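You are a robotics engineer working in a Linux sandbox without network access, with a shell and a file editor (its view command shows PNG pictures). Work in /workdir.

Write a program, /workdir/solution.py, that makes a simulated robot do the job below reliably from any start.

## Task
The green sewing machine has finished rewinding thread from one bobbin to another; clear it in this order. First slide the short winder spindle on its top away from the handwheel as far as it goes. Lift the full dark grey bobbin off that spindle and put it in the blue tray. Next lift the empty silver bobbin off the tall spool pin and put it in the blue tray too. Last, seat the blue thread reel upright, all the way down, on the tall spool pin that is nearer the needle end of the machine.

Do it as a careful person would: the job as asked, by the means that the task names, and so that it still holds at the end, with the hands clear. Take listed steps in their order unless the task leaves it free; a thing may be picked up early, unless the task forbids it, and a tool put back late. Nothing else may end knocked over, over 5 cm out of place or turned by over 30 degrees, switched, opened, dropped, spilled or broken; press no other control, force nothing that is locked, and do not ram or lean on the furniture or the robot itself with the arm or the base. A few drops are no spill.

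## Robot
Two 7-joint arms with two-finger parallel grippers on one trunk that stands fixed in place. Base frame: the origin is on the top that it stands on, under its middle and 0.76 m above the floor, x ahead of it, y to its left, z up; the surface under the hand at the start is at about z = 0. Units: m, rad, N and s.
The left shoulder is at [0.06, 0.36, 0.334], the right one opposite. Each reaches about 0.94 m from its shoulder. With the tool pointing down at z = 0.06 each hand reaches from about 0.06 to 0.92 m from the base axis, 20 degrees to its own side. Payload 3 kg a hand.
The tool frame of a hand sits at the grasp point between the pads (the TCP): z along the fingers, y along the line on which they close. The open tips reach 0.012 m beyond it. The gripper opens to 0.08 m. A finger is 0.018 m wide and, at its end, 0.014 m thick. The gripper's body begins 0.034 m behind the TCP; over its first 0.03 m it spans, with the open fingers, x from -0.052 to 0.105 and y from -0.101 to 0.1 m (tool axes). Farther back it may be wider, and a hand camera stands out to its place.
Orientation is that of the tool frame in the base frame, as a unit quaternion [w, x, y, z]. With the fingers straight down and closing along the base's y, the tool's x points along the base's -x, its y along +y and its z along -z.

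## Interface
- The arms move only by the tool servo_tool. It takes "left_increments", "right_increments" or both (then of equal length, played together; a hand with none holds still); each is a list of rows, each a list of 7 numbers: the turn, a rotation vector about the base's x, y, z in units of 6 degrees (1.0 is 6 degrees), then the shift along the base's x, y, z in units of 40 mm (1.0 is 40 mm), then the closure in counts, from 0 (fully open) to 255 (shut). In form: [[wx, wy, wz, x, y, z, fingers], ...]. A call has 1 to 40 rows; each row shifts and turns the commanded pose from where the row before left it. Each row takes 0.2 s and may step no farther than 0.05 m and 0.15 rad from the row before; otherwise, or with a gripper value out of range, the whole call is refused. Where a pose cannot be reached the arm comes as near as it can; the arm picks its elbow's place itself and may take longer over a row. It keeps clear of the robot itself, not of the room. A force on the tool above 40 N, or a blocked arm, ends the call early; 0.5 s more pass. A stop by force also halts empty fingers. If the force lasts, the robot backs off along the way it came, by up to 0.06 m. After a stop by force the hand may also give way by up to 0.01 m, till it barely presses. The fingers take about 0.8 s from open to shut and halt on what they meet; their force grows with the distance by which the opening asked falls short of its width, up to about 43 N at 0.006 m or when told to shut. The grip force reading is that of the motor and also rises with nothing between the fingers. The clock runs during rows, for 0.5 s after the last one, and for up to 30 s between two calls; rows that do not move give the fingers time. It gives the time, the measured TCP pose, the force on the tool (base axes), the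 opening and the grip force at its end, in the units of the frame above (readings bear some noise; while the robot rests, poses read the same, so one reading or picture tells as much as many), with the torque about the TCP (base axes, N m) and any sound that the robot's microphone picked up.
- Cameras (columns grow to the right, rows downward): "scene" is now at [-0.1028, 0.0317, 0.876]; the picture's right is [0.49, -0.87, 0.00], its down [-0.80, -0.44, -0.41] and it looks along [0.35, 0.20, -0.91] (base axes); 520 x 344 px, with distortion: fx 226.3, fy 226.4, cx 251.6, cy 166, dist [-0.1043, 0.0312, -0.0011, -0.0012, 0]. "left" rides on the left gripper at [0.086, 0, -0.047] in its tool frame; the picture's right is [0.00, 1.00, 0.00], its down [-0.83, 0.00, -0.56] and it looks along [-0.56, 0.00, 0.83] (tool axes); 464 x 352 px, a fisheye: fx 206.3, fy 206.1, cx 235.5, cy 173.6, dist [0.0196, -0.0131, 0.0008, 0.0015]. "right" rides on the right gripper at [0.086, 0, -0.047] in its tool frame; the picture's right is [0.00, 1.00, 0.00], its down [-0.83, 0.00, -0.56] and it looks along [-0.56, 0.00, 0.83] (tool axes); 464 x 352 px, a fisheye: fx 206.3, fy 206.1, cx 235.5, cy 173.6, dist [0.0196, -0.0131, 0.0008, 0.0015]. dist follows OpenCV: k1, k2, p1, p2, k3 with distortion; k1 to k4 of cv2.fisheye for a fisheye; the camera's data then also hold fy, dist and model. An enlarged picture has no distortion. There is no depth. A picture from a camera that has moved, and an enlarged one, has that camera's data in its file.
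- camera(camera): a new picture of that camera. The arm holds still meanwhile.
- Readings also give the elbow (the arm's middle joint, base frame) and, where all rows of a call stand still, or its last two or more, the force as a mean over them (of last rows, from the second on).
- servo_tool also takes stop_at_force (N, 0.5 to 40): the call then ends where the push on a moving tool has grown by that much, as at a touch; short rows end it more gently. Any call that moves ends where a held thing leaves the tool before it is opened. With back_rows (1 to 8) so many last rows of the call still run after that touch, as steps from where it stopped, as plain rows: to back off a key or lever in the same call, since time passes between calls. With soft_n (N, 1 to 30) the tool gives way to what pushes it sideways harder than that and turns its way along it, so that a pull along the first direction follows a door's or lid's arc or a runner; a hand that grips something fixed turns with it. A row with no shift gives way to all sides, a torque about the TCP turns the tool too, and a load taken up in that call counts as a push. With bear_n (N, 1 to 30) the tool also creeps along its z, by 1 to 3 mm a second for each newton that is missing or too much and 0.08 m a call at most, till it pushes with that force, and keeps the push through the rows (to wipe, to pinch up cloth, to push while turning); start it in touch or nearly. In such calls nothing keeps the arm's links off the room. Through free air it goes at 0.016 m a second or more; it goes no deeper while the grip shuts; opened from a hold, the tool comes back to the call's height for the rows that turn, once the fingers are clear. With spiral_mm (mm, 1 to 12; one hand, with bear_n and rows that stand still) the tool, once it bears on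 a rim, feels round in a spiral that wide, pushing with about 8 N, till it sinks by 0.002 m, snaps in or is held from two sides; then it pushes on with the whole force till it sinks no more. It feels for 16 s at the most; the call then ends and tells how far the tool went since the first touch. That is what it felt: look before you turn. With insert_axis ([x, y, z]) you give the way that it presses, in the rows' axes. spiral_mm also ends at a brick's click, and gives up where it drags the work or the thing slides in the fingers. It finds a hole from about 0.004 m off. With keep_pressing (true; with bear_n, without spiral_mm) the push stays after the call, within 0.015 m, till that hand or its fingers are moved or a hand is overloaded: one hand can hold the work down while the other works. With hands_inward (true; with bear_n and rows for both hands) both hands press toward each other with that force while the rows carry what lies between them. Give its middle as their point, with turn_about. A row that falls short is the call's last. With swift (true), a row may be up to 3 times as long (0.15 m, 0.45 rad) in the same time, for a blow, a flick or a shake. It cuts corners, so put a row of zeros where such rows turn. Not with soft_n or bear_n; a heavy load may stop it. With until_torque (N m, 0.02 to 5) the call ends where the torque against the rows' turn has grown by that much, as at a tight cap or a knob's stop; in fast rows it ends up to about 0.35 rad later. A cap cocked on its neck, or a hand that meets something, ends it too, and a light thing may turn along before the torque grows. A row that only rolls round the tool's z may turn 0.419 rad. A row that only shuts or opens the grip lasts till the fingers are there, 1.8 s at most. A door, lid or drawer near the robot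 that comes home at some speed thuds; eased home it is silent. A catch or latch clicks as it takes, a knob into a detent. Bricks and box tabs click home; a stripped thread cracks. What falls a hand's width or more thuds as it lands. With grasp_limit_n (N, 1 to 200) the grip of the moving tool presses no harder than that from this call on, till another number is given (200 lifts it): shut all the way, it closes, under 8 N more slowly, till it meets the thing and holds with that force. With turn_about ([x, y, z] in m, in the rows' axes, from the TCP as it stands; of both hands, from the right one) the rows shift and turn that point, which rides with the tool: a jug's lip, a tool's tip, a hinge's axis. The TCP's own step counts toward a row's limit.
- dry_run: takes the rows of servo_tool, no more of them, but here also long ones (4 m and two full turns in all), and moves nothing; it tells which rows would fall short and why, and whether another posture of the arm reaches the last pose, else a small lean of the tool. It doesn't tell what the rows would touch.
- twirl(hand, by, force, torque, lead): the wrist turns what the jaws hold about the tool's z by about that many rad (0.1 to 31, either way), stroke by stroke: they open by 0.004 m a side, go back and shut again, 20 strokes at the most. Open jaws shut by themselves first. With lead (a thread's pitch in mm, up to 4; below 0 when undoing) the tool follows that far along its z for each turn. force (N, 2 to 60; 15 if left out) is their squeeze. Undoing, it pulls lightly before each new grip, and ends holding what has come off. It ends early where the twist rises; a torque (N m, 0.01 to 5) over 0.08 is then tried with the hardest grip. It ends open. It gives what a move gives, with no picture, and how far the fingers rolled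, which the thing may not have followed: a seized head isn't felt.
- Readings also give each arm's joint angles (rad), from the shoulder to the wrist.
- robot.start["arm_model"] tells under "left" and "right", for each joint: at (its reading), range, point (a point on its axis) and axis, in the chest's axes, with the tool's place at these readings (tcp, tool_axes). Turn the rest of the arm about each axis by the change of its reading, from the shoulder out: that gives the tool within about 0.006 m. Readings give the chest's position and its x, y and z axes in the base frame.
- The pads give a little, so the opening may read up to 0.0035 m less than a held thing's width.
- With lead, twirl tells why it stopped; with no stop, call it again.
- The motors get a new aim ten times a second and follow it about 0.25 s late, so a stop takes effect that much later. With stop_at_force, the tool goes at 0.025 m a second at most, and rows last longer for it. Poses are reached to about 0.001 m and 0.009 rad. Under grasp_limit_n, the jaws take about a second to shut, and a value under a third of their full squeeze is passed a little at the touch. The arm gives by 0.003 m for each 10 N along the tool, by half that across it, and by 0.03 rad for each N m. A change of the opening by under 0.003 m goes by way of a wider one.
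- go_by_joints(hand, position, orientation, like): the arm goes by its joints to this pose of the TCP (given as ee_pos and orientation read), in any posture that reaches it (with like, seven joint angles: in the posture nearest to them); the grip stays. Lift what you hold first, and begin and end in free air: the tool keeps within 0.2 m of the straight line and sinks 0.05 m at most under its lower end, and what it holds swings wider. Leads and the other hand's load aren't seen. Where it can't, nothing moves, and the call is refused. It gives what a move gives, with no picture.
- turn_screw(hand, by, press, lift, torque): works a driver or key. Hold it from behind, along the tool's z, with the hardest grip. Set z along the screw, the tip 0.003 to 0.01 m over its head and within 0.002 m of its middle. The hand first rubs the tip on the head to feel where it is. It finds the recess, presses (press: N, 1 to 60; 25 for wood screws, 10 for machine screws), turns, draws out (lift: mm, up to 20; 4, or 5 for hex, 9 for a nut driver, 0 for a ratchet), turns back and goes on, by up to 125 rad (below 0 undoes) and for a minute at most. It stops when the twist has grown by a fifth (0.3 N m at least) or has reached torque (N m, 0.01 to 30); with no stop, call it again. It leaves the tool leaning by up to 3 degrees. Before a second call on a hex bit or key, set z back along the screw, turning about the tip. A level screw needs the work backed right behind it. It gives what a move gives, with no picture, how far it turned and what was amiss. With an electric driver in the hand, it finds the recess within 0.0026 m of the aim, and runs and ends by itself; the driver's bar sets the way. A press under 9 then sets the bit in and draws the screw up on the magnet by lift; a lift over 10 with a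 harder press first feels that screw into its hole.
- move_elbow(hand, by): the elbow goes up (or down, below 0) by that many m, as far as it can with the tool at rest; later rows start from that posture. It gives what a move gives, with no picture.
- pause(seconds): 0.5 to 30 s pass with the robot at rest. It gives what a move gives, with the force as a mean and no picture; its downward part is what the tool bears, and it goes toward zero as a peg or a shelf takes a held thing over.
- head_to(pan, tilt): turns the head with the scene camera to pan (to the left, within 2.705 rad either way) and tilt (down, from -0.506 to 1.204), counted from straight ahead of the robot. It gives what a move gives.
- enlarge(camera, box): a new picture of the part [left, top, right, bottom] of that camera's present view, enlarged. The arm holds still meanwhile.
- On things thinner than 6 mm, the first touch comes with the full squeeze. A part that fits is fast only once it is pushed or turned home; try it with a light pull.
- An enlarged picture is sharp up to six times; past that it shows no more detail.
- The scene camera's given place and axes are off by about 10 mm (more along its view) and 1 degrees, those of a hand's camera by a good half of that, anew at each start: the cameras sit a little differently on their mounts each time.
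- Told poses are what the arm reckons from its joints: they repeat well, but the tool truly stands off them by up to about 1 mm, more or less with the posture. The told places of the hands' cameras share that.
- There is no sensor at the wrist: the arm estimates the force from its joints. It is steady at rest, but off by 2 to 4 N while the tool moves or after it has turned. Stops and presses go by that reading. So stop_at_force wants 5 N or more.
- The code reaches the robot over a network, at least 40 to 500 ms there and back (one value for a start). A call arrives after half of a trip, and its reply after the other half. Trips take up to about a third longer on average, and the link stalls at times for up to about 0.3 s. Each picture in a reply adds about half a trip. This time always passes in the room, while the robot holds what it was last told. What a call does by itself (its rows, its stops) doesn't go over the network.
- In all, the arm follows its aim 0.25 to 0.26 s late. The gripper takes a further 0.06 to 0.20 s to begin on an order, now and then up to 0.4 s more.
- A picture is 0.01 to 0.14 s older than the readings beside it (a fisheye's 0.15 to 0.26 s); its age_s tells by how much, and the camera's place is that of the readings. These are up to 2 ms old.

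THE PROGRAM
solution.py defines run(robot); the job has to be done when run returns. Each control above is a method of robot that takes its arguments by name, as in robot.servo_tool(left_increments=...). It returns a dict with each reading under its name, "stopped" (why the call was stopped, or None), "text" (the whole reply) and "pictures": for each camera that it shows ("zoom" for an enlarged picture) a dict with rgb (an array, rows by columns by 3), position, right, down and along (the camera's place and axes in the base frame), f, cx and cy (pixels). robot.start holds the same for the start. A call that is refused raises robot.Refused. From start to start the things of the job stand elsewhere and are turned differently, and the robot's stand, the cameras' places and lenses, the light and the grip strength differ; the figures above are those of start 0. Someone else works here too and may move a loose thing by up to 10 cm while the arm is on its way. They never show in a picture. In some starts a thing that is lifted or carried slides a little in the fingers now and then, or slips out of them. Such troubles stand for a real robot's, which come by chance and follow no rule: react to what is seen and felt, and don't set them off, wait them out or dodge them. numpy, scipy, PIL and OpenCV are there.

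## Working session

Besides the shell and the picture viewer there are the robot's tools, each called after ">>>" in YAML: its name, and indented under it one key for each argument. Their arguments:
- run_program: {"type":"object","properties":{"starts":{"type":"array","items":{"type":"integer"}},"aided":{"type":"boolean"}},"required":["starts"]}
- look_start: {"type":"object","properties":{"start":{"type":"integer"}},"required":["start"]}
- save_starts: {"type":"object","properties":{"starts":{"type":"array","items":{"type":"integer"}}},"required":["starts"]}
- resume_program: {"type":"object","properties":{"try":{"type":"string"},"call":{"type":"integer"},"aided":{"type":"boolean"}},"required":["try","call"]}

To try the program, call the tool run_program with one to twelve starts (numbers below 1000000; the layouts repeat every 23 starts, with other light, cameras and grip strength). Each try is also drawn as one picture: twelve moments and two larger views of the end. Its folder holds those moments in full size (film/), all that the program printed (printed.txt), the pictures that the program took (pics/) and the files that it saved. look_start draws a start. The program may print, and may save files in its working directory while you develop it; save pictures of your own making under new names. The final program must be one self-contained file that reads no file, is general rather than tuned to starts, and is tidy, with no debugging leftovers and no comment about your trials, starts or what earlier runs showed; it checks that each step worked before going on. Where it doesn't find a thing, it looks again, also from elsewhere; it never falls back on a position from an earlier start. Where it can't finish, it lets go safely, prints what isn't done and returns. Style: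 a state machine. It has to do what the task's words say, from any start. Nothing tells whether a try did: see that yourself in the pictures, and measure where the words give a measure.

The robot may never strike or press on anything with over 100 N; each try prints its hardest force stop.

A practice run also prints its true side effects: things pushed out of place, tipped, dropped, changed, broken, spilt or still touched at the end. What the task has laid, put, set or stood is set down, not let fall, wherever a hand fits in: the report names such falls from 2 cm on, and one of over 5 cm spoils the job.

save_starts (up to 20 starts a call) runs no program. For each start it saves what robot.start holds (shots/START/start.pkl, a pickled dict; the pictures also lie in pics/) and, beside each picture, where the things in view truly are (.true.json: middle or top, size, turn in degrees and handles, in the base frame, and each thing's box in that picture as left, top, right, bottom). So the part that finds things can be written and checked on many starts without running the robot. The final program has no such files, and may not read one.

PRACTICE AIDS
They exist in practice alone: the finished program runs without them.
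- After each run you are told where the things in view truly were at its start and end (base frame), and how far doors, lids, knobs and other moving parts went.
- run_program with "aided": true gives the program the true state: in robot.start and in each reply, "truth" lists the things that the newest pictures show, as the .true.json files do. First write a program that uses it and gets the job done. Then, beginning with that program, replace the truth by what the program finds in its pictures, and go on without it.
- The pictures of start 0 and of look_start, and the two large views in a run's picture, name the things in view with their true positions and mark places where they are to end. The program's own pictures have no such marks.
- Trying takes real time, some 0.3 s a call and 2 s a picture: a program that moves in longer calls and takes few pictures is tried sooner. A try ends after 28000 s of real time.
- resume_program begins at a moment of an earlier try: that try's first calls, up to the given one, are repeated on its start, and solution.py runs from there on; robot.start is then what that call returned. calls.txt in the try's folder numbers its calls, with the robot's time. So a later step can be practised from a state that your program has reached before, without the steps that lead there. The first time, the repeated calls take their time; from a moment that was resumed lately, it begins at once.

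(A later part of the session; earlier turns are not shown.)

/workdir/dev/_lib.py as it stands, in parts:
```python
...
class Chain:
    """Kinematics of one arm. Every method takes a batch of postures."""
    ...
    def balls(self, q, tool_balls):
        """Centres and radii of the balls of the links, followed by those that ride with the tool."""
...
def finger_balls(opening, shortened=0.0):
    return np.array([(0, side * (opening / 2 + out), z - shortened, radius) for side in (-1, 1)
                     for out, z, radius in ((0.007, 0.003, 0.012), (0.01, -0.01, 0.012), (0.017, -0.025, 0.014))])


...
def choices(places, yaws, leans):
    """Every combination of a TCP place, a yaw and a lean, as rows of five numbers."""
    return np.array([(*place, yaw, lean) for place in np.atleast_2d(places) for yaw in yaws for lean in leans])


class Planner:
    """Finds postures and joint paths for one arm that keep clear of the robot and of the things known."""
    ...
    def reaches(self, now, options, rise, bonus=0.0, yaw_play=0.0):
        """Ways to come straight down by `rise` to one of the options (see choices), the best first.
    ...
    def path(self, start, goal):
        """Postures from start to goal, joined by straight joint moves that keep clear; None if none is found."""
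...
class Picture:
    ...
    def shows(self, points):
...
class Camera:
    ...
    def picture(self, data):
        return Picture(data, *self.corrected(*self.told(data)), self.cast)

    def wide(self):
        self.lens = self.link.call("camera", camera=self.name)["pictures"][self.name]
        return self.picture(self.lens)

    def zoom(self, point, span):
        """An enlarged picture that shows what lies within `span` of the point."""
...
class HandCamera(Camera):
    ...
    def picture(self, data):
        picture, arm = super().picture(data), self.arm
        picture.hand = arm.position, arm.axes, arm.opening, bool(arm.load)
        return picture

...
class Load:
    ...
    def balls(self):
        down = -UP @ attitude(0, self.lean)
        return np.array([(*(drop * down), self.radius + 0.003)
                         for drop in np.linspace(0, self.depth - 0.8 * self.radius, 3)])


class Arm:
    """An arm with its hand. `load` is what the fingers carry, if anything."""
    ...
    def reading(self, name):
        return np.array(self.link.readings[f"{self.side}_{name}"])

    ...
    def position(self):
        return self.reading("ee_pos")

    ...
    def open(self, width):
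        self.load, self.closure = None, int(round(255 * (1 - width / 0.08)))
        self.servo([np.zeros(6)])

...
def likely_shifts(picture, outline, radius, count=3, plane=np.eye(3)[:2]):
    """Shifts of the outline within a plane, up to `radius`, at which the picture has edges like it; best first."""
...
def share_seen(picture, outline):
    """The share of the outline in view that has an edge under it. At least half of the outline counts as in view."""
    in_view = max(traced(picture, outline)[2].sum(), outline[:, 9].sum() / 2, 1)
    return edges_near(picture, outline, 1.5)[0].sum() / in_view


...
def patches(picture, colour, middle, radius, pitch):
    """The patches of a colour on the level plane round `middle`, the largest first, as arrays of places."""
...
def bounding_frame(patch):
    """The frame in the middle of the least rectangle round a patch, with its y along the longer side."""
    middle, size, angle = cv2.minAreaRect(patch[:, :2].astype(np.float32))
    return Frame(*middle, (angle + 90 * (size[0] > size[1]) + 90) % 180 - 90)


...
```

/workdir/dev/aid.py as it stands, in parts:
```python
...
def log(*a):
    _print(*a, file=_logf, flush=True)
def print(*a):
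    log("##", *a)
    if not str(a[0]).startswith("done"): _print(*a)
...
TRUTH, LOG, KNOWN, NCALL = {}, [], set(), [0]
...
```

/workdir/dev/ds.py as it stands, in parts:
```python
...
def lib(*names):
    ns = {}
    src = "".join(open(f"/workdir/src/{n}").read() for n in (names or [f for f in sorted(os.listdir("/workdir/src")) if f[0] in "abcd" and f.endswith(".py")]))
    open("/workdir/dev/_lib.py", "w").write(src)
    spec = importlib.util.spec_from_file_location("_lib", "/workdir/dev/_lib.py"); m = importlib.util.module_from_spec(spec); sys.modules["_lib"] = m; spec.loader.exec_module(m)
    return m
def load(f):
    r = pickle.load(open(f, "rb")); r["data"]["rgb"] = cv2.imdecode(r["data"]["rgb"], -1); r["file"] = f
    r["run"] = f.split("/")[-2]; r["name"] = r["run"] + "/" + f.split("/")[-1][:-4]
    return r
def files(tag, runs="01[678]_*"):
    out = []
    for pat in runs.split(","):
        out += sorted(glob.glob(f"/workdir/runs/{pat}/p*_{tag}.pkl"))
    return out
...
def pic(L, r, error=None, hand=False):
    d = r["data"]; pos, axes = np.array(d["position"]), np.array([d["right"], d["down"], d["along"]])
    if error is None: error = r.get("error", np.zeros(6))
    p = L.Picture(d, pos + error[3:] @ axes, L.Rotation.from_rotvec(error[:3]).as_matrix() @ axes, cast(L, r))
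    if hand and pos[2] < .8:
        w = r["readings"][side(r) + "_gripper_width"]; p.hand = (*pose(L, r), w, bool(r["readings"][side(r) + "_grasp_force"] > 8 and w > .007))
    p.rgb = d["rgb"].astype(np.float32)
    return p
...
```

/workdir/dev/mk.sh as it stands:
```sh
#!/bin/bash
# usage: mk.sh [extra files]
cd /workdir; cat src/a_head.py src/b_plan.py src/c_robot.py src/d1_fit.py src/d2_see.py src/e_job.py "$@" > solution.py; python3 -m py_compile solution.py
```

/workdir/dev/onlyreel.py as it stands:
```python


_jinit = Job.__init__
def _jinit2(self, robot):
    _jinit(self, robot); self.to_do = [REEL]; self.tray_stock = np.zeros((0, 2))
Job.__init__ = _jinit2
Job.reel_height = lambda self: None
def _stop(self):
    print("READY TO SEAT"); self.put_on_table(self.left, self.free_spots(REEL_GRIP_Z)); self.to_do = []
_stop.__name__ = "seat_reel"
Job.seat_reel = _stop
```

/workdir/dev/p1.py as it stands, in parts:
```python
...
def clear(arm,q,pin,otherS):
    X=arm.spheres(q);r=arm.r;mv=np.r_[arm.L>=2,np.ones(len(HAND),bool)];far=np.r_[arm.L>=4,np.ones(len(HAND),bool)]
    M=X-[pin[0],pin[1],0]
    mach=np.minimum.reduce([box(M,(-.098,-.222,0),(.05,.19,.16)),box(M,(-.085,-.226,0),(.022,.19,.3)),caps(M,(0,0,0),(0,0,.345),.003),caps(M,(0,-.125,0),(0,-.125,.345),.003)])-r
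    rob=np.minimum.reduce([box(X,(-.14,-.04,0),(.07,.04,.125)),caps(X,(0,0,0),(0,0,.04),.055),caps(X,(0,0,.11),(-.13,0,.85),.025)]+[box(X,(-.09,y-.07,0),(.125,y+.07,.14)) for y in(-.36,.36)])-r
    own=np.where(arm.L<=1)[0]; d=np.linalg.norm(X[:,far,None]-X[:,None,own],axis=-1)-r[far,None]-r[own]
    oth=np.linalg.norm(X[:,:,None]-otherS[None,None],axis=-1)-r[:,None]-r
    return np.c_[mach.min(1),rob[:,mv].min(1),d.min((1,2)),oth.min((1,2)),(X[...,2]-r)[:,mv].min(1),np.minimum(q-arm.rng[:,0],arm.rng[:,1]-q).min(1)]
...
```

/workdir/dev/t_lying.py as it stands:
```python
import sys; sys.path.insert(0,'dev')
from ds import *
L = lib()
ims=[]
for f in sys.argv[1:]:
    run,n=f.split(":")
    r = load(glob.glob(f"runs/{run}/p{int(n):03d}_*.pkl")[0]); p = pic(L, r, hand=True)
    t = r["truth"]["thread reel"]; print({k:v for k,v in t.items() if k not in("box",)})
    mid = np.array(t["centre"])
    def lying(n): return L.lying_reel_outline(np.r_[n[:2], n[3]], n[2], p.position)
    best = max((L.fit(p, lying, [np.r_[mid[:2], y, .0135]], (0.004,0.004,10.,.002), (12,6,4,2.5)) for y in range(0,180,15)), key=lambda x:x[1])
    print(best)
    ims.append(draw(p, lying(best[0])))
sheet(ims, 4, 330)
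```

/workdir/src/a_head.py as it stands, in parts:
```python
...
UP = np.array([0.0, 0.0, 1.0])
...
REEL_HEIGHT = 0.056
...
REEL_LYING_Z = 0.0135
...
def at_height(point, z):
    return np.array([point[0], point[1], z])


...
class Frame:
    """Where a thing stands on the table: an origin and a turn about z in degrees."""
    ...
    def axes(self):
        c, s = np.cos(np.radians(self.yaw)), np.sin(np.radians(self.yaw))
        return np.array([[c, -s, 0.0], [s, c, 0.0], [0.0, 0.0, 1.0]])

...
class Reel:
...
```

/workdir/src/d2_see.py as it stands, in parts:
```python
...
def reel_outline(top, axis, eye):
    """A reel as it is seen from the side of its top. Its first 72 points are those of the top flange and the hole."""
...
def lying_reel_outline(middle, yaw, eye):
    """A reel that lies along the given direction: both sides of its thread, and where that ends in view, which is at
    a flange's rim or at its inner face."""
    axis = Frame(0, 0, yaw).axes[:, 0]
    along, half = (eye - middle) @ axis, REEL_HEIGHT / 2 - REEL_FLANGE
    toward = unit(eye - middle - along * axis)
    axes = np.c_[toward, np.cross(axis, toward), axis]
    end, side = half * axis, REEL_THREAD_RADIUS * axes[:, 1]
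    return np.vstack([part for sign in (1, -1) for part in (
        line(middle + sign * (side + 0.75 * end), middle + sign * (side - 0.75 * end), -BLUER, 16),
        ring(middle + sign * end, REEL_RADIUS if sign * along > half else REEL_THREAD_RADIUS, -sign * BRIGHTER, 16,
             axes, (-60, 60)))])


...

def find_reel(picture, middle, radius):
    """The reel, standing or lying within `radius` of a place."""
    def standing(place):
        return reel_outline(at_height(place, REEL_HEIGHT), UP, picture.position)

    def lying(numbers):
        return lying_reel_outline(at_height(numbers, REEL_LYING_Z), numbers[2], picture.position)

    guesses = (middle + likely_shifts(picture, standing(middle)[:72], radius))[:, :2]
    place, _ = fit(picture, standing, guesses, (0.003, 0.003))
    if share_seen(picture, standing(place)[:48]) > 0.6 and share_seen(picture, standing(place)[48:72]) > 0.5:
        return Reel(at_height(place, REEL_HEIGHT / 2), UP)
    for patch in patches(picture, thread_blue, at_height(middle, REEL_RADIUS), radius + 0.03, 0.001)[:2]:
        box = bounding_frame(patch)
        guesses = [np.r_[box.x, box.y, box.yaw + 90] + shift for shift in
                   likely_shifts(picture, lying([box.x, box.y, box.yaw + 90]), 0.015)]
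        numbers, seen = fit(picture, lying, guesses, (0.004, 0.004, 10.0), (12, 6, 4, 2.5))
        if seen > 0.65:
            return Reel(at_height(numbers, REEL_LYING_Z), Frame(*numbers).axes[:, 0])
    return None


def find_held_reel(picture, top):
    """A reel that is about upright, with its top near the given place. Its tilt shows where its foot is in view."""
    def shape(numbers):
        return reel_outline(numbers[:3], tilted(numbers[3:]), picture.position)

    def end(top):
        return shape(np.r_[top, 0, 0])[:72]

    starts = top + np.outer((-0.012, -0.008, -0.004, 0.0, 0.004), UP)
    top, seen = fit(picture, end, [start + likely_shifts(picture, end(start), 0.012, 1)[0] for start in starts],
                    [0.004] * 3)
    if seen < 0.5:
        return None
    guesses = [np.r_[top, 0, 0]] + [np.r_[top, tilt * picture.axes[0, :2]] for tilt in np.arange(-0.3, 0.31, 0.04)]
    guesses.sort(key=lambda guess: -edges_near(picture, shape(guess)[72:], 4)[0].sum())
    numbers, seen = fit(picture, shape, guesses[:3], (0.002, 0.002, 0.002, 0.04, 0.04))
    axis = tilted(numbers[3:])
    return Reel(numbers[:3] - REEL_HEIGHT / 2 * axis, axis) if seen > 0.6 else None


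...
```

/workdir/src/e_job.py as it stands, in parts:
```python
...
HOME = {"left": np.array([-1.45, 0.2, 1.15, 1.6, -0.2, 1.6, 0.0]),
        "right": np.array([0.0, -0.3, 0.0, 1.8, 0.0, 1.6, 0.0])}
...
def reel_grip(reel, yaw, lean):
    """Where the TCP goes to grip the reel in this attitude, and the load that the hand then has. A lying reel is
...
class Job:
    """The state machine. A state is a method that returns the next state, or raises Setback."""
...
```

View /workdir/view/m.png

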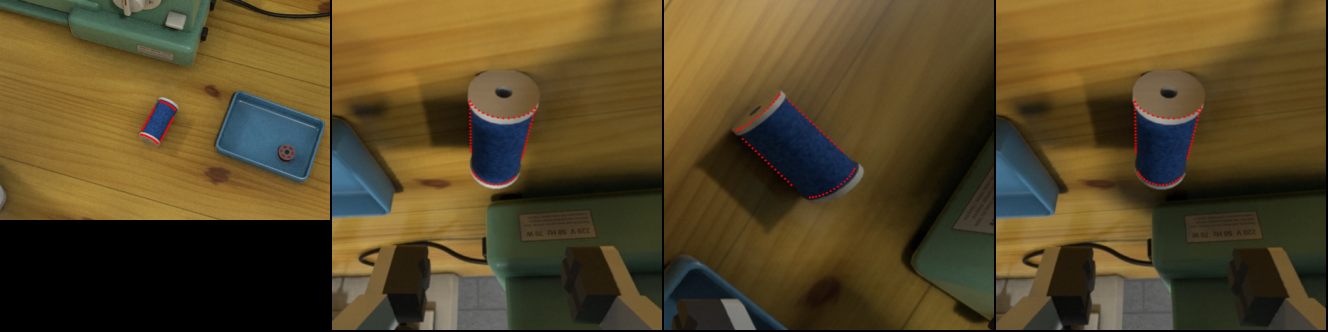

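```bash
cd /workdir && sed -i 's/else REEL_THREAD_RADIUS, -sign \* BRIGHTER, 16,/else REEL_THREAD_RADIUS, sign * BRIGHTER, 16,/' src/d2_see.py && OPENBLAS_NUM_THREADS=1 python3 dev/t_lying.py 026_start5:16 026_start5:17 026_start5:87 026_start5:65 | grep -v name
cat > dev/t_lying2.py <<'EOF'
import sys; sys.path.insert(0,'dev')
from ds import *
L = lib()
seen=[]
_fit=L.fit
def fit(*a,**k):
    r=_fit(*a,**k); seen.append(round(float(r[1]),2)); return r
L.fit=fit
for f in files("take_reel", sys.argv[1])+files("spot_reel", sys.argv[1])+files("grip_reel", sys.argv[1]):
    r = load(f); t = r["truth"].get("thread reel")
    if not t or t.get("tilt",0) < 45 or "dist" in r["data"]: continue
    p = pic(L, r, hand=True); mid=np.array(t["centre"])
    if not p.shows(mid[None])[0]: continue
    seen.clear(); reel = L.find_reel(p, mid + (0.004,-0.004,0), 0.02)
    print(r["name"], "scene" if p.position[2]>.8 else "hand", seen, reel and (np.round((reel.middle-mid)*1000,1), round((np.degrees(np.arctan2(reel.axis[1],reel.axis[0]))-t["yaw"])%180-90,1), reel.upright))
EOF
OPENBLAS_NUM_THREADS=1 python3 dev/t_lying2.py '026_start[045],024_start9'
```

```text
(array([ 0.2127,  0.1068, -9.7477,  0.0117]), np.float64(1.0))
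(array([ 0.2099,  0.1108, -9.6503,  0.0139]), np.float64(0.78125))
(array([ 0.2103,  0.1129, -9.8221,  0.0134]), np.float64(0.75))
(array([ 0.2095,  0.1109, -9.5535,  0.0141]), np.float64(0.8125))
026_start5/p017_take_reel hand [0.4, 0.78] (array([1.3, 0.8, 0.5]), np.float64(0.3), np.False_)
026_start5/p030_take_reel hand [0.4, 0.83] (array([1. , 0.8, 0.5]), np.float64(0.3), np.False_)
026_start5/p043_take_reel hand [0.41, 0.83] (array([1.2, 0.5, 0.5]), np.float64(0.3), np.False_)
026_start5/p054_take_reel hand [0.41, 0.77] (array([1. , 0.6, 0.5]), np.float64(0.3), np.False_)
026_start5/p065_take_reel hand [0.34, 0.77] (array([1.4, 0.9, 0.5]), np.float64(0.6), np.False_)
026_start5/p078_take_reel hand [0.24, 0.77] (array([1.3, 0.7, 0.5]), np.float64(0.4), np.False_)
026_start0/p017_spot_reel scene [0.22, 0.94] (array([ -4.1, -20.6,   0.5]), np.float64(-0.2), np.False_)
026_start0/p019_spot_reel scene [0.23, 0.86] (array([ -3.3, -21.3,   0.5]), np.float64(-0.4), np.False_)
026_start0/p024_spot_reel scene [0.32, 0.88] (array([ -3.3, -21.3,   0.5]), np.float64(-0.3), np.False_)
026_start0/p026_spot_reel scene [0.24, 0.92] (array([ -4.1, -20.5,   0.5]), np.float64(-0.2), np.False_)
026_start0/p031_spot_reel scene [0.28, 0.89] (array([ -4.1, -20.5,   0.5]), np.float64(-0.1), np.False_)
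026_start0/p033_spot_reel scene [0.29, 0.88] (array([ -3.3, -21.3,   0.5]), np.float64(-0.3), np.False_)
026_start0/p038_spot_reel scene [0.31, 0.86] (array([ -3.3, -21.3,   0.5]), np.float64(-0.3), np.False_)
026_start0/p040_spot_reel scene [0.29, 0.94] (array([ -4.1, -20.6,   0.5]), np.float64(-0.2), np.False_)
026_start0/p045_spot_reel scene [0.25, 0.89] (array([ -3.3, -21.3,   0.5]), np.float64(-0.4), np.False_)
026_start0/p047_spot_reel scene [0.25, 0.88] (array([ -3.3, -21.3,   0.5]), np.float64(-0.3), np.False_)
026_start0/p052_spot_reel scene [0.24, 0.88] (array([ -3.3, -21.3,   0.5]), np.float64(0.1), np.False_)
026_start0/p054_spot_reel scene [0.27, 0.86] (array([ -3.3, -21.3,   0.5]), np.float64(-0.0), np.False_)
026_start0/p059_spot_reel scene [0.28, 0.91] (array([ -3.3, -21.3,   0.5]), np.float64(-0.2), np.False_)
026_start4/p014_spot_reel scene [0.48, 1.0] (array([  8. , -15.9,   0.5]), np.float64(-1.0), np.False_)
026_start4/p016_spot_reel scene [0.4, 1.0] (array([  8.1, -15.9,   0.5]), np.float64(-1.1), np.False_)
026_start4/p020_spot_reel scene [0.38, 1.0] (array([  8.1, -15.9,   0.5]), np.float64(-1.0), np.False_)
026_start4/p022_spot_reel scene [0.41, 1.0] (array([  8.1, -15.8,   0.5]), np.float64(-1.0), np.False_)
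026_start4/p026_spot_reel scene [0.4, 1.0] (array([  8.1, -15.8,   0.5]), np.float64(-1.0), np.False_)
026_start4/p028_spot_reel scene [0.39, 1.0] (array([  8.1, -15.9,   0.5]), np.float64(-1.1), np.False_)
026_start4/p032_spot_reel scene [0.35, 1.0] (array([  8.1, -15.9,   0.5]), np.float64(-1.0), np.False_)
026_start4/p034_spot_reel scene [0.44, 1.0] (array([  8. , -15.8,   0.5]), np.float64(-1.4), np.False_)
026_start4/p038_spot_reel scene [0.37, 1.0] (array([  8.1, -15.9,   0.5]), np.float64(-1.1), np.False_)
026_start4/p040_spot_reel scene [0.37, 1.0] (array([  8.1, -15.9,   0.5]), np.float64(-0.9), np.False_)
026_start4/p044_spot_reel scene [0.37, 1.0] (array([  8.1, -15.8,   0.5]), np.float64(-1.0), np.False_)
026_start4/p046_spot_reel scene [0.43, 1.0] (array([  8.1, -15.9,   0.5]), np.float64(-1.1), np.False_)
026_start4/p050_spot_reel scene [0.43, 1.0] (array([  8.1, -15.9,   0.5]), np.float64(-1.0), np.False_)
026_start5/p014_spot_reel scene [0.32, 1.0] (array([ 3.1, -3.3,  0.5]), np.float64(0.4), np.False_)
026_start5/p016_spot_reel scene [0.33, 1.0] (array([ 3. , -3.3,  0.5]), np.float64(0.4), np.False_)
026_start5/p020_spot_reel hand [0.3, 0.77] (array([1.4, 0.9, 0.5]), np.float64(0.3), np.False_)
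026_start5/p021_spot_reel hand [0.44, 0.77] (array([1.9, 1. , 0.5]), np.float64(1.6), np.False_)
026_start5/p022_spot_reel hand [0.43, 0.77] (array([1.9, 1.1, 0.5]), np.float64(1.9), np.False_)
026_start5/p023_spot_reel hand [0.41, 0.75] (array([1.8, 1.1, 0.5]), np.float64(1.6), np.False_)
026_start5/p027_spot_reel scene [0.34, 1.0] (array([ 3. , -3.3,  0.5]), np.float64(0.3), np.False_)
026_start5/p029_spot_reel scene [0.31, 1.0] (array([ 3.1, -3.4,  0.5]), np.float64(0.3), np.False_)
026_start5/p033_spot_reel hand [0.33, 0.75] (array([1. , 0.8, 0.5]), np.float64(0.2), np.False_)
026_start5/p034_spot_reel hand [0.41, 0.81] (array([1.4, 1.2, 0.5]), np.float64(1.6), np.False_)
026_start5/p035_spot_reel hand [0.45, 0.78] (array([1.3, 1.2, 0.5]), np.float64(1.6), np.False_)
026_start5/p040_spot_reel scene [0.36, 1.0] (array([ 3. , -3.3,  0.5]), np.float64(0.4), np.False_)
026_start5/p042_spot_reel scene [0.37, 1.0] (array([ 3. , -3.3,  0.5]), np.float64(0.4), np.False_)
026_start5/p046_spot_reel hand [0.37, 0.83] (array([1.2, 0.6, 0.5]), np.float64(0.2), np.False_)
026_start5/p051_spot_reel scene [0.36, 1.0] (array([ 3. , -3.4,  0.5]), np.float64(0.2), np.False_)
026_start5/p053_spot_reel scene [0.36, 1.0] (array([ 3. , -3.4,  0.5]), np.float64(0.4), np.False_)
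026_start5/p057_spot_reel hand [0.33, 0.77] (array([1.1, 0.7, 0.5]), np.float64(0.4), np.False_)
026_start5/p062_spot_reel scene [0.35, 1.0] (array([ 3. , -3.4,  0.5]), np.float64(0.2), np.False_)
026_start5/p064_spot_reel scene [0.36, 1.0] (array([ 3. , -3.4,  0.5]), np.float64(0.3), np.False_)
026_start5/p068_spot_reel hand [0.35, 0.7] (array([1.4, 1.1, 0.5]), np.float64(0.4), np.False_)
026_start5/p069_spot_reel hand [0.52] (array([-18.1,  16.4,  15. ]), np.float64(10.0), np.True_)
026_start5/p071_spot_reel hand [0.48, 0.77] (array([1.9, 1. , 0.5]), np.float64(1.4), np.False_)
026_start5/p075_spot_reel scene [0.34, 1.0] (array([ 3.1, -3.3,  0.5]), np.float64(0.3), np.False_)
026_start5/p077_spot_reel scene [0.4, 1.0] (array([ 3. , -3.3,  0.5]), np.float64(0.3), np.False_)
026_start5/p081_spot_reel hand [0.3, 0.7] (array([1.3, 0.8, 0.5]), np.float64(0.2), np.False_)
026_start5/p082_spot_reel hand [0.43, 0.73] (array([1.8, 0.9, 0.5]), np.float64(1.5), np.False_)
026_start5/p084_spot_reel hand [0.47, 0.73] (array([1.7, 1.2, 0.5]), np.float64(1.7), np.False_)
026_start5/p087_spot_reel hand [0.28, 0.75] (array([1.3, 2.9, 0.5]), np.float64(0.1), np.False_)
026_start5/p088_spot_reel hand [0.21, 0.73] (array([1.3, 2.8, 0.5]), np.float64(0.1), np.False_)
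026_start5/p089_spot_reel hand [0.24, 0.75] (array([1.3, 2.8, 0.5]), np.float64(0.2), np.False_)
026_start5/p095_spot_reel scene [0.38, 1.0] (array([ 3. , -3.3,  0.5]), np.float64(0.5), np.False_)
024_start9/p101_spot_reel scene [0.47, 1.0] (array([ 0.7, -1.4,  0.5]), np.float64(-2.1), np.False_)
024_start9/p103_spot_reel scene [0.43, 1.0] (array([ 0.7, -1.3,  0.5]), np.float64(-1.1), np.False_)
024_start9/p108_spot_reel scene [0.45, 1.0] (array([ 0.7, -1.4,  0.5]), np.float64(-1.6), np.False_)
024_start9/p110_spot_reel scene [0.48, 1.0] (array([ 0.7, -1.5,  0.5]), np.float64(-1.9), np.False_)
024_start9/p115_spot_reel scene [0.44, 1.0] (array([ 0.7, -1.4,  0.5]), np.float64(-1.7), np.False_)
024_start9/p117_spot_reel scene [0.42, 1.0] (array([ 0.6, -1.4,  0.5]), np.float64(-1.8), np.False_)
024_start9/p122_spot_reel scene [0.52, 1.0] (array([ 0.6, -1.3,  0.5]), np.float64(-1.4), np.False_)
024_start9/p124_spot_reel scene [0.47, 1.0] (array([ 0.7, -1.4,  0.5]), np.float64(-1.9), np.False_)
024_start9/p129_spot_reel scene [0.4, 1.0] (array([ 0.7, -1.4,  0.5]), np.float64(-1.4), np.False_)
024_start9/p131_spot_reel scene [0.46, 1.0] (array([ 0.8, -1.5,  0.5]), np.float64(-2.0), np.False_)
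024_start9/p136_spot_reel scene [0.44, 1.0] (array([ 0.7, -1.5,  0.5]), np.float64(-1.8), np.False_)
024_start9/p138_spot_reel scene [0.46, 1.0] (array([ 0.8, -1.4,  0.5]), np.float64(-1.8), np.False_)
024_start9/p143_spot_reel scene [0.44, 1.0] (array([ 0.6, -1.4,  0.5]), np.float64(-1.6), np.False_)
024_start9/p145_spot_reel scene [0.48, 1.0] (array([ 0.6, -1.4,  0.5]), np.float64(-1.6), np.False_)
024_start9/p150_spot_reel scene [0.53, 1.0] (array([ 0.7, -1.4,  0.5]), np.float64(-1.9), np.False_)
024_start9/p152_spot_reel scene [0.42, 1.0] (array([ 0.8, -1.4,  0.5]), np.float64(-1.5), np.False_)
024_start9/p157_spot_reel scene [0.46, 1.0] (array([ 0.8, -1.4,  0.5]), np.float64(-1.5), np.False_)
024_start9/p159_spot_reel scene [0.47, 1.0] (array([ 0.6, -1.4,  0.5]), np.float64(-2.0), np.False_)
024_start9/p164_spot_reel scene [0.49, 1.0] (array([ 0.7, -1.3,  0.5]), np.float64(-1.6), np.False_)
024_start9/p166_spot_reel scene [0.47, 1.0] (array([ 0.6, -1.3,  0.5]), np.float64(-1.4), np.False_)
024_start9/p171_spot_reel scene [0.46, 1.0] (array([ 0.7, -1.3,  0.5]), np.float64(-1.7), np.False_)
024_start9/p173_spot_reel scene [0.46, 1.0] (array([ 0.6, -1.5,  0.5]), np.float64(-1.8), np.False_)
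024_start9/p178_spot_reel scene [0.46, 1.0] (array([ 0.8, -1.4,  0.5]), np.float64(-1.3), np.False_)
024_start9/p180_spot_reel scene [0.49, 1.0] (array([ 0.8, -1.4,  0.5]), np.float64(-1.7), np.False_)
026_start5/p047_grip_reel hand [0.19, 0.59] None
026_start5/p058_grip_reel hand [0.19, 0.62] None
```

```bash
cd /workdir && OPENBLAS_NUM_THREADS=1 python3 dev/t_lying.py 026_start5:47 026_start5:58 026_start5:87 026_start5:69 | grep -v name
```

```text
(array([ 0.2079,  0.1111, -9.865 ,  0.0149]), np.float64(0.84375))
(array([ 0.207 ,  0.1111, -9.8051,  0.0152]), np.float64(0.828125))
(array([ 0.2103,  0.1129, -9.8221,  0.0134]), np.float64(0.75))
(array([ 0.2119,  0.111 , -8.5337,  0.0126]), np.float64(0.78125))
```

View /workdir/view/m.png

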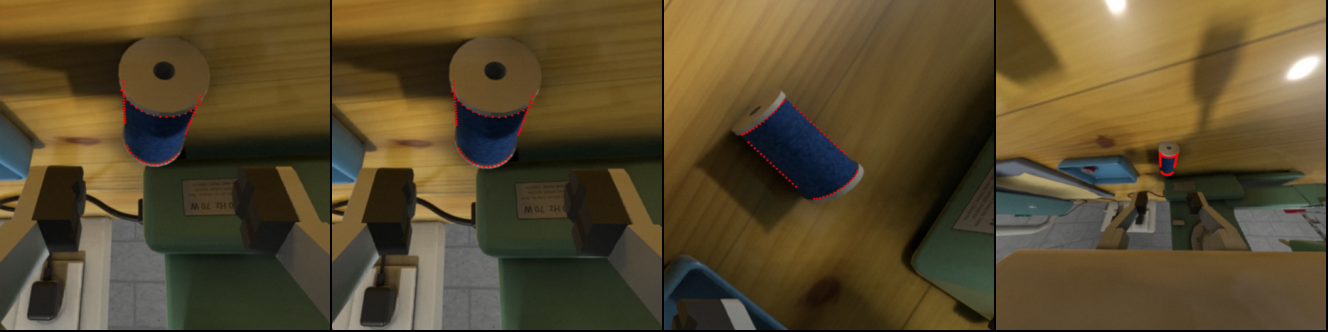

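```bash
cd /workdir && python3 - <<'EOF'
p='src/d2_see.py'; s=open(p).read()
a=s.index('def find_reel('); b=s.index('def find_held_reel')
s=s[:a]+'''def find_reel(picture, middle, radius):
    """The reel, standing or lying within `radius` of a place."""
    def standing(place):
        return reel_outline(at_height(place, REEL_HEIGHT), UP, picture.position)

    def lying(numbers):
        return lying_reel_outline(numbers[:3], numbers[3], picture.position)

    guesses = (middle + likely_shifts(picture, standing(middle)[:72], radius))[:, :2]
    place, seen = fit(picture, standing, guesses, (0.003, 0.003))
    stands = share_seen(picture, standing(place)[:48]) > 0.6 and share_seen(picture, standing(place)[48:72]) > 0.5
    if not stands or seen < 0.65:
        for patch in patches(picture, thread_blue, at_height(middle, REEL_LYING_Z), radius + 0.03, 0.001)[:2]:
            box = bounding_frame(patch)
            guess = np.r_[box.x, box.y, REEL_LYING_Z, box.yaw + 90]
            guesses = [guess + (*shift, 0.0) for shift in likely_shifts(picture, lying(guess), 0.02)]
            numbers, seen = fit(picture, lying, guesses, (0.005, 0.005, 0.001, 10.0), (12, 6, 4, 2.5))
            if seen > 0.65:
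                return Reel(numbers[:3], Frame(0, 0, numbers[3]).axes[:, 0])
    return Reel(at_height(place, REEL_HEIGHT / 2), UP) if stands else None


'''+s[b:]
open(p,'w').write(s)
EOF
cat > dev/t_lying3.py <<'EOF'
"""classification check of find_reel: t_lying3.py RUNS"""
import sys, collections; sys.path.insert(0,'dev')
from ds import *
L = lib()
seen=[]
_fit=L.fit
def fit(*a,**k):
    r=_fit(*a,**k); seen.append(round(float(r[1]),2)); return r
L.fit=fit
stats=collections.defaultdict(list)
for f in files("take_reel", sys.argv[1])+files("spot_reel", sys.argv[1])+files("grip_reel", sys.argv[1]):
    r = load(f); t = r["truth"].get("thread reel")
    if not t or "dist" in r["data"] or t["centre"][2] > .04: continue
    p = pic(L, r, hand=True); mid=np.array(t["centre"])
    if not p.shows(mid[None])[0]: continue
    lies = t.get("tilt",0) > 45; cam = "scene" if p.position[2]>.8 else "hand"
    seen.clear(); reel = L.find_reel(p, mid + (0.004,-0.004,0), 0.025 if cam == "scene" else 0.012)
    kind = "none" if not reel else "up" if reel.upright else "lying"
    stats[cam, "lies" if lies else "stands", kind].append((r["name"], list(seen), reel and np.round((reel.middle-mid)*1000,1)))
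for k, v in stats.items():
    print(k, len(v), "first-fit range", min(x[1][0] for x in v), max(x[1][0] for x in v), "lying-fit range", min([max(x[1][1:]) for x in v if x[1][1:]], default=None), max([max(x[1][1:]) for x in v if x[1][1:]], default=None))
    if (k[1], k[2]) not in (("lies","lying"),("stands","up")):
        for x in v[:8]: print("    ", x)
    elif k[0]=="hand": print("     max err", np.abs([x[2] for x in v]).max(axis=0))
EOF
(OPENBLAS_NUM_THREADS=1 python3 dev/t_lying3.py '026_start[045]' > dev/o0 2>&1 & OPENBLAS_NUM_THREADS=1 python3 dev/t_lying3.py '02[0123]_*' > dev/o1 2>&1; wait); cat dev/o0 dev/o1
```

```text
('hand', 'stands', 'up') 8 first-fit range 0.9 1.0 lying-fit range None None
     max err [0.7 1.  0. ]
('hand', 'lies', 'lying') 26 first-fit range 0.15 0.49 lying-fit range 0.73 0.97
     max err [4.3 2.9 2.1]
('scene', 'stands', 'up') 6 first-fit range 0.96 1.0 lying-fit range None None
('scene', 'lies', 'lying') 39 first-fit range 0.25 0.5 lying-fit range 0.84 1.0
('hand', 'stands', 'up') 2 first-fit range 0.98 0.99 lying-fit range None None
     max err [0.4 0.8 0. ]
('hand', 'lies', 'lying') 2 first-fit range 0.18 0.38 lying-fit range 0.86 0.97
     max err [0.9 2.5 2.5]
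('hand', 'lies', 'up') 2 first-fit range 0.98 0.98 lying-fit range None None
     ('023_start7/p105_take_reel', [0.98], array([0. , 0.8, 0. ]))
     ('023_start7/p106_take_reel', [0.98], array([0.2, 0.9, 0. ]))
('scene', 'stands', 'up') 67 first-fit range 0.96 1.0 lying-fit range None None
('scene', 'lies', 'lying') 2 first-fit range 0.36 0.39 lying-fit range 1.0 1.0
('scene', 'lies', 'up') 1 first-fit range 0.96 0.96 lying-fit range None None
     ('023_start7/p104_spot_reel', [0.96], array([0.4, 4.1, 0. ]))
```

```bash
cd /workdir && for s in 0 4; do grep -v "find_\|tray_cont" runs/026_start$s/log.txt | sed -n 8,22p | cut -c1-200; done
cat > dev/t_plan.py <<'EOF'
import sys, time; sys.path.insert(0,'dev')
from ds import *
import types
src = "".join(open(f"/workdir/src/{n}").read() for n in sorted(os.listdir("/workdir/src")) if n.endswith(".py"))
L = types.ModuleType("L"); sys.modules["L"] = L; exec(src, L.__dict__)
start = pickle.load(open("shots/0/start.pkl", "rb"))
px, py, x, y, a = map(float, sys.argv[1:6])
machine, tray = L.Frame(px, py, 0), L.Frame(px - .16, py - .332, -5)
chains = {s: L.Chain(start, s) for s in ("left", "right")}
def planner(side, balls):
    o = "right" if side == "left" else "left"
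    c, r = chains[o].balls(L.HOME[o][None], np.vstack([L.HAND_BALLS, L.finger_balls(0.08)]))
    return L.Planner(chains[side], balls, chains[o], (c[0], r), machine, tray, None)
reel = L.Reel(np.array([x, y, .0135]), L.Frame(0,0,a).axes[:,0])
for yaw in a + np.array([0, 180, 90, -90]):
    for lean in (-20, 0, 20, 35, 50):
        place, load = L.reel_grip(reel, yaw, lean)
        out = []
        for side in chains:
            r = planner(side, L.finger_balls(load.opening, .018)).reaches(L.HOME[side], L.choices(place, [yaw], [lean]), .065)
            out.append(round(max([q.room for q in r], default=-1), 3))
        if max(out) > -1: print(yaw, lean, out)
EOF
OPENBLAS_NUM_THREADS=1 python3 dev/t_plan.py .39 .352 .473 .043 28; echo; OPENBLAS_NUM_THREADS=1 python3 dev/t_plan.py .39 .352 -.083 .194 -43
```

```text
    p9 mount_error -> [ 0.0031  0.0005 -0.0041 -0.0001  0.0022  0.0105] [0.88] 1.1s
  [87.7] approach right [-0.0364  0.2052  0.044 ] yaw -55 lean 45.0 room 0.025 [1.21 0.47 0.55 2.16 2.23 0.19 0.39]
    servo_tool t 104.8 at [-0.0514, 0.2308, 0.224] F [1.1, -0.8, -1.0] w 0.039 stopped None {'heard': 'thud'}
## INJECT thread reel
## take_reel: the thread reel is no longer between the fingers
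[107.4] call 58 regroup w0.0301/0.001
[112.5] call 61 survey w0.0301/0.0109
  [123.2] approach left [0.3827 0.3063 0.46  ] yaw 0 lean 34.0 room 0.105 [-0.91 -0.52  0.81  2.04  0.24  2.06 -0.23]
  [126.3] approach left [0.4102 0.3379 0.44  ] yaw -0 lean 34.0 room 0.085 [-0.89 -0.39  0.8   2.03  0.17  1.98 -0.2 ]
[128.9] call 78 take_reel w0.0301/0.0109
  [136.3] approach left None
  [137.5] approach right None
  [138.4] approach left None
  [148.4] approach right None
## take_reel: no clear way to the reel
## INJECT thread reel
## take_reel: the thread reel is no longer between the fingers
[79.9] call 41 regroup w0.0/0.0799
[86.1] call 44 survey w0.0099/0.0799
  [99.4] approach left [0.3995 0.3138 0.46  ] yaw 0 lean 34.0 room 0.106 [-0.95 -0.46  0.85  2.    0.22  2.05 -0.21]
[102.9] call 56 take_reel w0.0099/0.0799
  [102.9] approach left None
  [102.9] approach right None
  [102.9] approach right None
  [102.9] approach left None
## take_reel: no clear way to the reel
[102.9] call 58 regroup w0.0099/0.0799
[102.9] call 58 survey w0.0099/0.0799
  [119.3] approach left [0.3994 0.3139 0.46  ] yaw 0 lean 34.0 room 0.106 [-0.94 -0.46  0.84  2.    0.22  2.05 -0.21]
[122.7] call 67 take_reel w0.0099/0.0799
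28.0 -20 [np.float64(-0.002), np.float64(-0.001)]
28.0 0 [np.float64(-0.003), np.float64(-0.003)]
28.0 20 [np.float64(-0.003), np.float64(-0.003)]
208.0 0 [np.float64(-0.005), np.float64(-0.005)]
208.0 20 [np.float64(-0.002), np.float64(-0.002)]
208.0 35 [np.float64(-0.008), np.float64(-0.008)]
118.0 0 [np.float64(-0.003), np.float64(-0.003)]
-62.0 0 [np.float64(-0.007), np.float64(-0.007)]

-43.0 0 [np.float64(0.003), np.float64(-0.012)]
-43.0 20 [np.float64(0.015), np.float64(-0.005)]
-43.0 35 [np.float64(-0.018), np.float64(0.016)]
-43.0 50 [np.float64(0.002), np.float64(0.005)]
137.0 -20 [np.float64(0.007), np.float64(0.005)]
137.0 0 [np.float64(0.006), np.float64(0.016)]
137.0 20 [np.float64(-0.029), np.float64(0.003)]
137.0 35 [np.float64(-0.011), np.float64(-0.011)]
47.0 -20 [np.float64(-0.006), np.float64(0.019)]
47.0 0 [np.float64(0.021), np.float64(0.019)]
47.0 20 [-1, np.float64(-0.006)]
-133.0 -20 [-1, np.float64(-0.006)]
-133.0 0 [np.float64(0.006), -1]
-133.0 20 [np.float64(-0.006), np.float64(0.019)]
-133.0 35 [np.float64(0.016), np.float64(-0.004)]
-133.0 50 [np.float64(0.003), np.float64(0.002)]
```

```bash
cd /workdir && cat >> dev/aid.py <<'EOF'
_gtp = Job.go_to_posture
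def _gtp2(self, arm, goal):
    ok = _gtp(self, arm, goal)
    if not ok: log("    NO PATH", arm.side, np.round(arm.joints, 2), np.round(goal, 2))
    return ok
Job.go_to_posture = _gtp2
_cs = Arm.can_shift
def _cs2(self, way):
    ok = _cs(self, way)
    if not ok: log("    CANT SHIFT", self.side, self.position, way, np.round(self.joints, 2), self.link.readings["text"][:300].replace("\n", " "))
    return ok
Arm.can_shift = _cs2
EOF
dev/mk.sh dev/aid.py dev/onlyreel.py; grep -n "" runs/026_start0/calls.txt | sed -n 56,62p | cut -c1-150; grep "call .* survey" runs/026_start5/log.txt | head -3
```

```text
56:56 103.2 s servo_tool
57:57 104.8 s servo_tool
58:58 107.4 s servo_tool
59:59 108.4 s servo_tool
60:60 108.5 s dry_run
61:61 112.5 s servo_tool
62:62 114.4 s go_by_joints
[0.0] call 0 survey w0.0801/0.0801
[61.7] call 38 survey w0.0306/0.0099
[107.8] call 68 survey w0.0465/0.0099
```

>>> resume_program:
  try: "026_start5"
  call: 38
  aided: true

```text
start 5: the program ran to its end; ended at 225 s after 103 calls; force stops 0; side effects: none; picture: runs/027_start5/film.png
truly, at the start (base frame, m): bobbin middle [0.362, 0.129, 0.287], turned 0.0 degrees; blue bobbin tray top [0.23, -0.03, 0.003], turned 85.0 degrees; empty bobbin middle [0.39, 0.302, 0.285], turned 0.0 degrees; thread reel middle [0.252, 0.097, 0.028], turned -129.0 degrees; green sewing machine left spool pin top [0.39, 0.302, 0.279], turned -90.0 degrees; green sewing machine handwheel middle [0.37, 0.087, 0.218], turned to -0.0 degrees (shut 0.0, open 360.0); green sewing machine carry grip middle [0.368, 0.238, 0.28], turned to -0.0 degrees (shut 0.0, open 90.0); green sewing machine stitch length slider middle [0.314, 0.179, 0.223], slid to 0.022 (shut 0.0, open 0.033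); green sewing machine tension dial middle [0.315, 0.333, 0.228], turned to 60.0 degrees (shut 0.0, open 180.0); green sewing machine stitch dial middle [0.31, 0.174, 0.135], turned to 0.0 degrees (shut 0.0, open 250.0); green sewing machine reverse lever middle [0.309, 0.118, 0.102], slid to -0.0 (shut 0.0, open 0.012); green sewing machine middle [0.367, 0.286, 0.172], turned -90.0 degrees
truly, at the end (base frame, m): green sewing machine bobbin winder middle [0.362, 0.129, 0.278], slid to 0.011 (shut 0.0, open 0.011); bobbin middle [0.362, 0.129, 0.287], turned 0.0 degrees; blue bobbin tray top [0.23, -0.03, 0.003], turned 85.0 degrees; empty bobbin middle [0.39, 0.302, 0.285], turned 0.0 degrees; thread reel middle [0.16, 0.061, 0.028], turned 124.0 degrees; green sewing machine left spool pin top [0.39, 0.302, 0.279], turned -90.0 degrees; bobbin tray middle [0.23, -0.03, 0.011], turned 85.0 degrees; green sewing machine reverse lever middle [0.309, 0.118, 0.102], slid to -0.0 (shut 0.0, open 0.012); bobbin middle [0.215, -0.055, 0.01], turned 0.0 degrees; green sewing machine stitch dial middle [0.31, 0.174, 0.135], turned to 0.0 degrees (shut 0.0, open 250.0); green sewing machine power switch middle [0.337, 0.086, 0.032], slid to 0.0 (shut 0.0, open 0.008); green sewing machine stitch length slider middle [0.314, 0.179, 0.223], slid to 0.022 (shut 0.0, open 0.033); green sewing machine handwheel middle [0.37, 0.087, 0.218], turned to -0.0 degrees (shut 0.0, open 360.0); green sewing machine middle [0.367, 0.286, 0.172], turned -90.0 degrees; green sewing machine carry grip middle [0.368, 0.238, 0.28], turned to -0.0 degrees (shut 0.0, open 90.0); green sewing machine tension dial middle [0.315, 0.333, 0.228], turned to 60.0 degrees (shut 0.0, open 180.0)
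truly, parts that move: green sewing machine handwheel turns from 0 (shut) to 360 (open) degrees: -0 at the start, -0 to -0 on the way, -0 at the end; green sewing machine carry grip turns from 0 (shut) to 90 (open) degrees: -0 at the start, -0 to -0 on the way, -0 at the end; green sewing machine stitch length slider slides from 0 (shut) to 33 (open) mm: 22 at the start, 22 to 22 on the way, 22 at the end; green sewing machine tension dial turns from 0 (shut) to 180 (open) degrees: 60 at the start, 60 to 60 on the way, 60 at the end; green sewing machine stitch dial turns from 0 (shut) to 250 (open) degrees: 0 at the start, 0 to 0 on the way, 0 at the end; green sewing machine reverse lever slides from 0 (shut) to 12 (open) mm: -0 at the start, -0 to -0 on the way, -0 at the end; green sewing machine bobbin cover slides from 0 (shut) to 27 (open) mm: 0 at the start, 0 to 0 on the way, 0 at the end; green sewing machine presser foot lever turns from 0 (shut) to 70 (open) degrees: 70 at the start, 70 to 70 on the way, 70 at the end
take_reel: the reel is no longer where it was
READY TO SEAT
```

```bash
cd /workdir && grep -v "find_tray\|find_deck\|find_machine\|mount_err" runs/027_start5/log.txt | cut -c1-190
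```

```text
[61.7] call 0 survey w0.0306/0.0099
  [74.7] approach left [0.3905 0.2764 0.46  ] yaw 0 lean 34.0 room 0.076 [-0.89 -0.5   0.86  2.01  0.28  2.07 -0.15]
    p5 find_reel -> [0.2122 0.1067 0.013 ] [-0.986  0.166  0.   ] [0.35, 1.0] 0.8s
[80.5] call 14 take_reel w0.0303/0.0798
    p7 find_reel -> [0.2123 0.1067 0.013 ] [-0.986  0.168  0.   ] [0.34, 1.0] 0.7s
  [104.2] approach left [0.1965 0.1094 0.0175] yaw 350 lean -20.0 room 0.019 [ 2.45  0.41 -1.27  2.69 -2.64 -0.17 -2.55]
    p8 find_reel -> [0.2097 0.1106 0.0135] [-0.986  0.17   0.   ] [0.46, 0.78] 0.8s
    p9 find_reel -> [0.2077 0.1111 0.0141] [-0.985  0.173  0.   ] [0.16, 0.84] 0.8s
[116.4] call 32 move_reel w0.0264/0.0798
    REFUSED go_by_joints was refused: it found no way there; nothing moved [ 2.05  0.58 -0.82  2.31 -1.37  0.76 -1.35]
    REFUSED go_by_joints was refused: it found no way there; nothing moved [ 1.9   0.63 -0.66  2.17 -0.96  1.09 -0.94]
  [131.1] approach left [ 0.34  -0.02   0.044] yaw -130 lean 70.0 room 0.003 [ 1.78  0.68 -0.53  2.06 -0.66  1.33 -0.58]
    servo_tool t 135.2 at [0.3397, -0.0199, 0.055] F [-0.9, -1.7, 0.7] w 0.0264 stopped touch {}
    servo_tool t 136.3 at [0.3397, -0.02, 0.055] F [-0.7, -1.1, 0.9] w 0.0264 stopped touch {}
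    servo_tool t 137.4 at [0.3395, -0.0203, 0.055] F [0.0, 1.6, 0.8] w 0.0264 stopped touch {}
[140.9] call 46 take_reel w0.0465/0.0798
    p11 find_reel -> [ 0.346  -0.0202  0.028 ] [0. 0. 1.] [0.99] 0.4s
  [163.3] approach left [ 0.346  -0.0202  0.044 ] yaw -46 lean 35.0 room 0.026 [-0.    0.79  0.99  1.97 -0.51  1.4   0.5 ]
    p12 find_reel -> None [0.24] 0.4s
    p14 find_reel -> None [0.15] 0.4s
    p15 find_reel -> None [0.17] 0.4s
    p16 find_reel -> None [0.14] 0.4s
    p17 find_reel -> None [0.19] 0.4s
## take_reel: the reel is no longer where it was
[164.0] call 64 regroup w0.0465/0.0798
[171.2] call 66 survey w0.0465/0.0798
  [181.4] approach left [0.3903 0.2767 0.46  ] yaw 0 lean 34.0 room 0.103 [-0.9  -0.5   0.86  2.01  0.29  2.07 -0.16]
    p21 find_reel -> [ 0.3388 -0.0902  0.028 ] [0. 0. 1.] [0.96] 0.3s
[183.9] call 77 take_reel w0.0465/0.0798
    p23 find_reel -> [ 0.3387 -0.0902  0.028 ] [0. 0. 1.] [0.97] 0.3s
  [197.8] approach left [ 0.3387 -0.0902  0.044 ] yaw -79 lean 15.0 room 0.038 [ 0.05  0.77  1.06  2.05 -0.82  1.14  0.21]
    p24 find_reel -> [ 0.3328 -0.0863  0.028 ] [0. 0. 1.] [0.98] 0.4s
    p25 find_reel -> [ 0.3326 -0.0869  0.028 ] [0. 0. 1.] [0.87] 0.4s
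## READY TO SEAT
  [216.8] approach left [0.16  0.06  0.044] yaw -30 lean 15.0 room 0.025 [-0.59  0.7   1.52  2.79 -0.87  0.81  1.24]
    servo_tool t 221.8 at [0.1602, 0.0606, 0.0445] F [1.0, -0.5, 0.0] w 0.027 stopped touch {}
```

```bash
cd /workdir && ls runs/027_start5/film/ && grep -n "13[0-9]\.[0-9] s" runs/027_start5/calls.txt
```

```text
00_0s.png
01_19s.png
02_37s.png
03_57s.png
04_71s.png
05_94s.png
06_105s.png
07_129s.png
08_153s.png
09_177s.png
10_199s.png
11_225s.png
77:77 130.1 s go_by_joints
78:78 130.1 s dry_run
79:79 131.1 s servo_tool
80:80 132.6 s servo_tool
81:81 135.2 s servo_tool
82:82 136.3 s servo_tool
83:83 137.4 s servo_tool
84:84 138.6 s servo_tool
```

```bash
cd /workdir && cat > dev/probe2.py <<'EOF'


def run(robot):
    job = Job(robot)
    print(job.left.position, job.left.reading("ft_force"), job.left.reading("torque"), job.left.joints)
    job.scene.zoom(job.left.position + (-0.05, -0.05, 0), 0.14)
    job.left.camera.wide()
    print(TRUTH.get("thread reel"))
EOF
dev/mk.sh dev/aid.py dev/probe2.py
```

```text
(no output)
```

>>> resume_program:
  try: "027_start5"
  call: 83
  aided: true

```text
start 5: the program ran to its end; ended at 134 s after 5 calls; force stops 0; side effects: reel blue is still touched; picture: runs/028_start5/film.png
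truly, at the start (base frame, m): bobbin middle [0.362, 0.129, 0.287], turned 0.0 degrees; blue bobbin tray top [0.23, -0.03, 0.003], turned 85.0 degrees; empty bobbin middle [0.39, 0.302, 0.285], turned 0.0 degrees; thread reel middle [0.252, 0.097, 0.028], turned -129.0 degrees; green sewing machine left spool pin top [0.39, 0.302, 0.279], turned -90.0 degrees; green sewing machine handwheel middle [0.37, 0.087, 0.218], turned to -0.0 degrees (shut 0.0, open 360.0); green sewing machine carry grip middle [0.368, 0.238, 0.28], turned to -0.0 degrees (shut 0.0, open 90.0); green sewing machine stitch length slider middle [0.314, 0.179, 0.223], slid to 0.022 (shut 0.0, open 0.033); green sewing machine tension dial middle [0.315, 0.333, 0.228], turned to 60.0 degrees (shut 0.0, open 180.0); green sewing machine stitch dial middle [0.31, 0.174, 0.135], turned to 0.0 degrees (shut 0.0, open 250.0); green sewing machine reverse lever middle [0.309, 0.118, 0.102], slid to -0.0 (shut 0.0, open 0.012); green sewing machine middle [0.367, 0.286, 0.172], turned -90.0 degrees
truly, at the end (base frame, m): green sewing machine bobbin winder middle [0.362, 0.129, 0.278], slid to 0.011 (shut 0.0, open 0.011); bobbin middle [0.362, 0.129, 0.287], turned 0.0 degrees; blue bobbin tray top [0.23, -0.03, 0.003], turned 85.0 degrees; empty bobbin middle [0.39, 0.302, 0.285], turned 0.0 degrees; thread reel middle [0.344, -0.014, 0.029], turned 73.0 degrees; green sewing machine left spool pin top [0.39, 0.302, 0.279], turned -90.0 degrees; green sewing machine power switch middle [0.337, 0.086, 0.032], slid to 0.0 (shut 0.0, open 0.008); bobbin tray middle [0.23, -0.03, 0.011], turned 85.0 degrees; green machine cord middle [0.467, -0.05, 0.015]; green sewing machine reverse lever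 middle [0.309, 0.118, 0.102], slid to -0.0 (shut 0.0, open 0.012); green sewing machine handwheel middle [0.37, 0.087, 0.218], turned to -0.0 degrees (shut 0.0, open 360.0); green sewing machine stitch dial middle [0.31, 0.174, 0.135], turned to 0.0 degrees (shut 0.0, open 250.0); green sewing machine plug middle [0.578, -0.08, 0.1], turned -90.0 degrees; cotton cloth middle [0.304, -0.286, 0.017], its own corners [[0.191, -0.403, 0.017], [0.407, -0.402, 0.017], [0.408, -0.182, 0.017], [0.192, -0.183, 0.017]], 100% lying open; pressing board middle [0.3, -0.29, 0.008], turned 0.0 degrees; green sewing machine middle [0.367, 0.286, 0.172], turned -90.0 degrees
truly, parts that move: green sewing machine handwheel turns from 0 (shut) to 360 (open) degrees: -0 at the start, -0 to -0 on the way, -0 at the end; green sewing machine carry grip turns from 0 (shut) to 90 (open) degrees: -0 at the start, -0 to -0 on the way, -0 at the end; green sewing machine stitch length slider slides from 0 (shut) to 33 (open) mm: 22 at the start, 22 to 22 on the way, 22 at the end; green sewing machine tension dial turns from 0 (shut) to 180 (open) degrees: 60 at the start, 60 to 60 on the way, 60 at the end; green sewing machine stitch dial turns from 0 (shut) to 250 (open) degrees: 0 at the start, 0 to 0 on the way, 0 at the end; green sewing machine reverse lever slides from 0 (shut) to 12 (open) mm: -0 at the start, -0 to -0 on the way, -0 at the end; green sewing machine bobbin winder slides from 0 (shut) to 11 (open) mm: 11 at the start, 11 to 11 on the way, 11 at the end; green sewing machine winder shaft turns from 0 (shut) to 360 (open) degrees: 0 at the start, 0 to 0 on the way, 0 at the end
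[ 0.3391 -0.0203  0.0495] [0.4 1.3 0.7] [-0.06  0.09  0.06] [ 1.735  0.812 -0.478  2.004 -0.63   1.267 -0.541]
{'name': 'thread reel', 'centre': [0.344, -0.014, 0.029], 'size': [0.029, 0.029, 0.056], 'yaw': 73.0, 'tilt': 7, 'foot_top_z': [-0.001, 0.059]}
```

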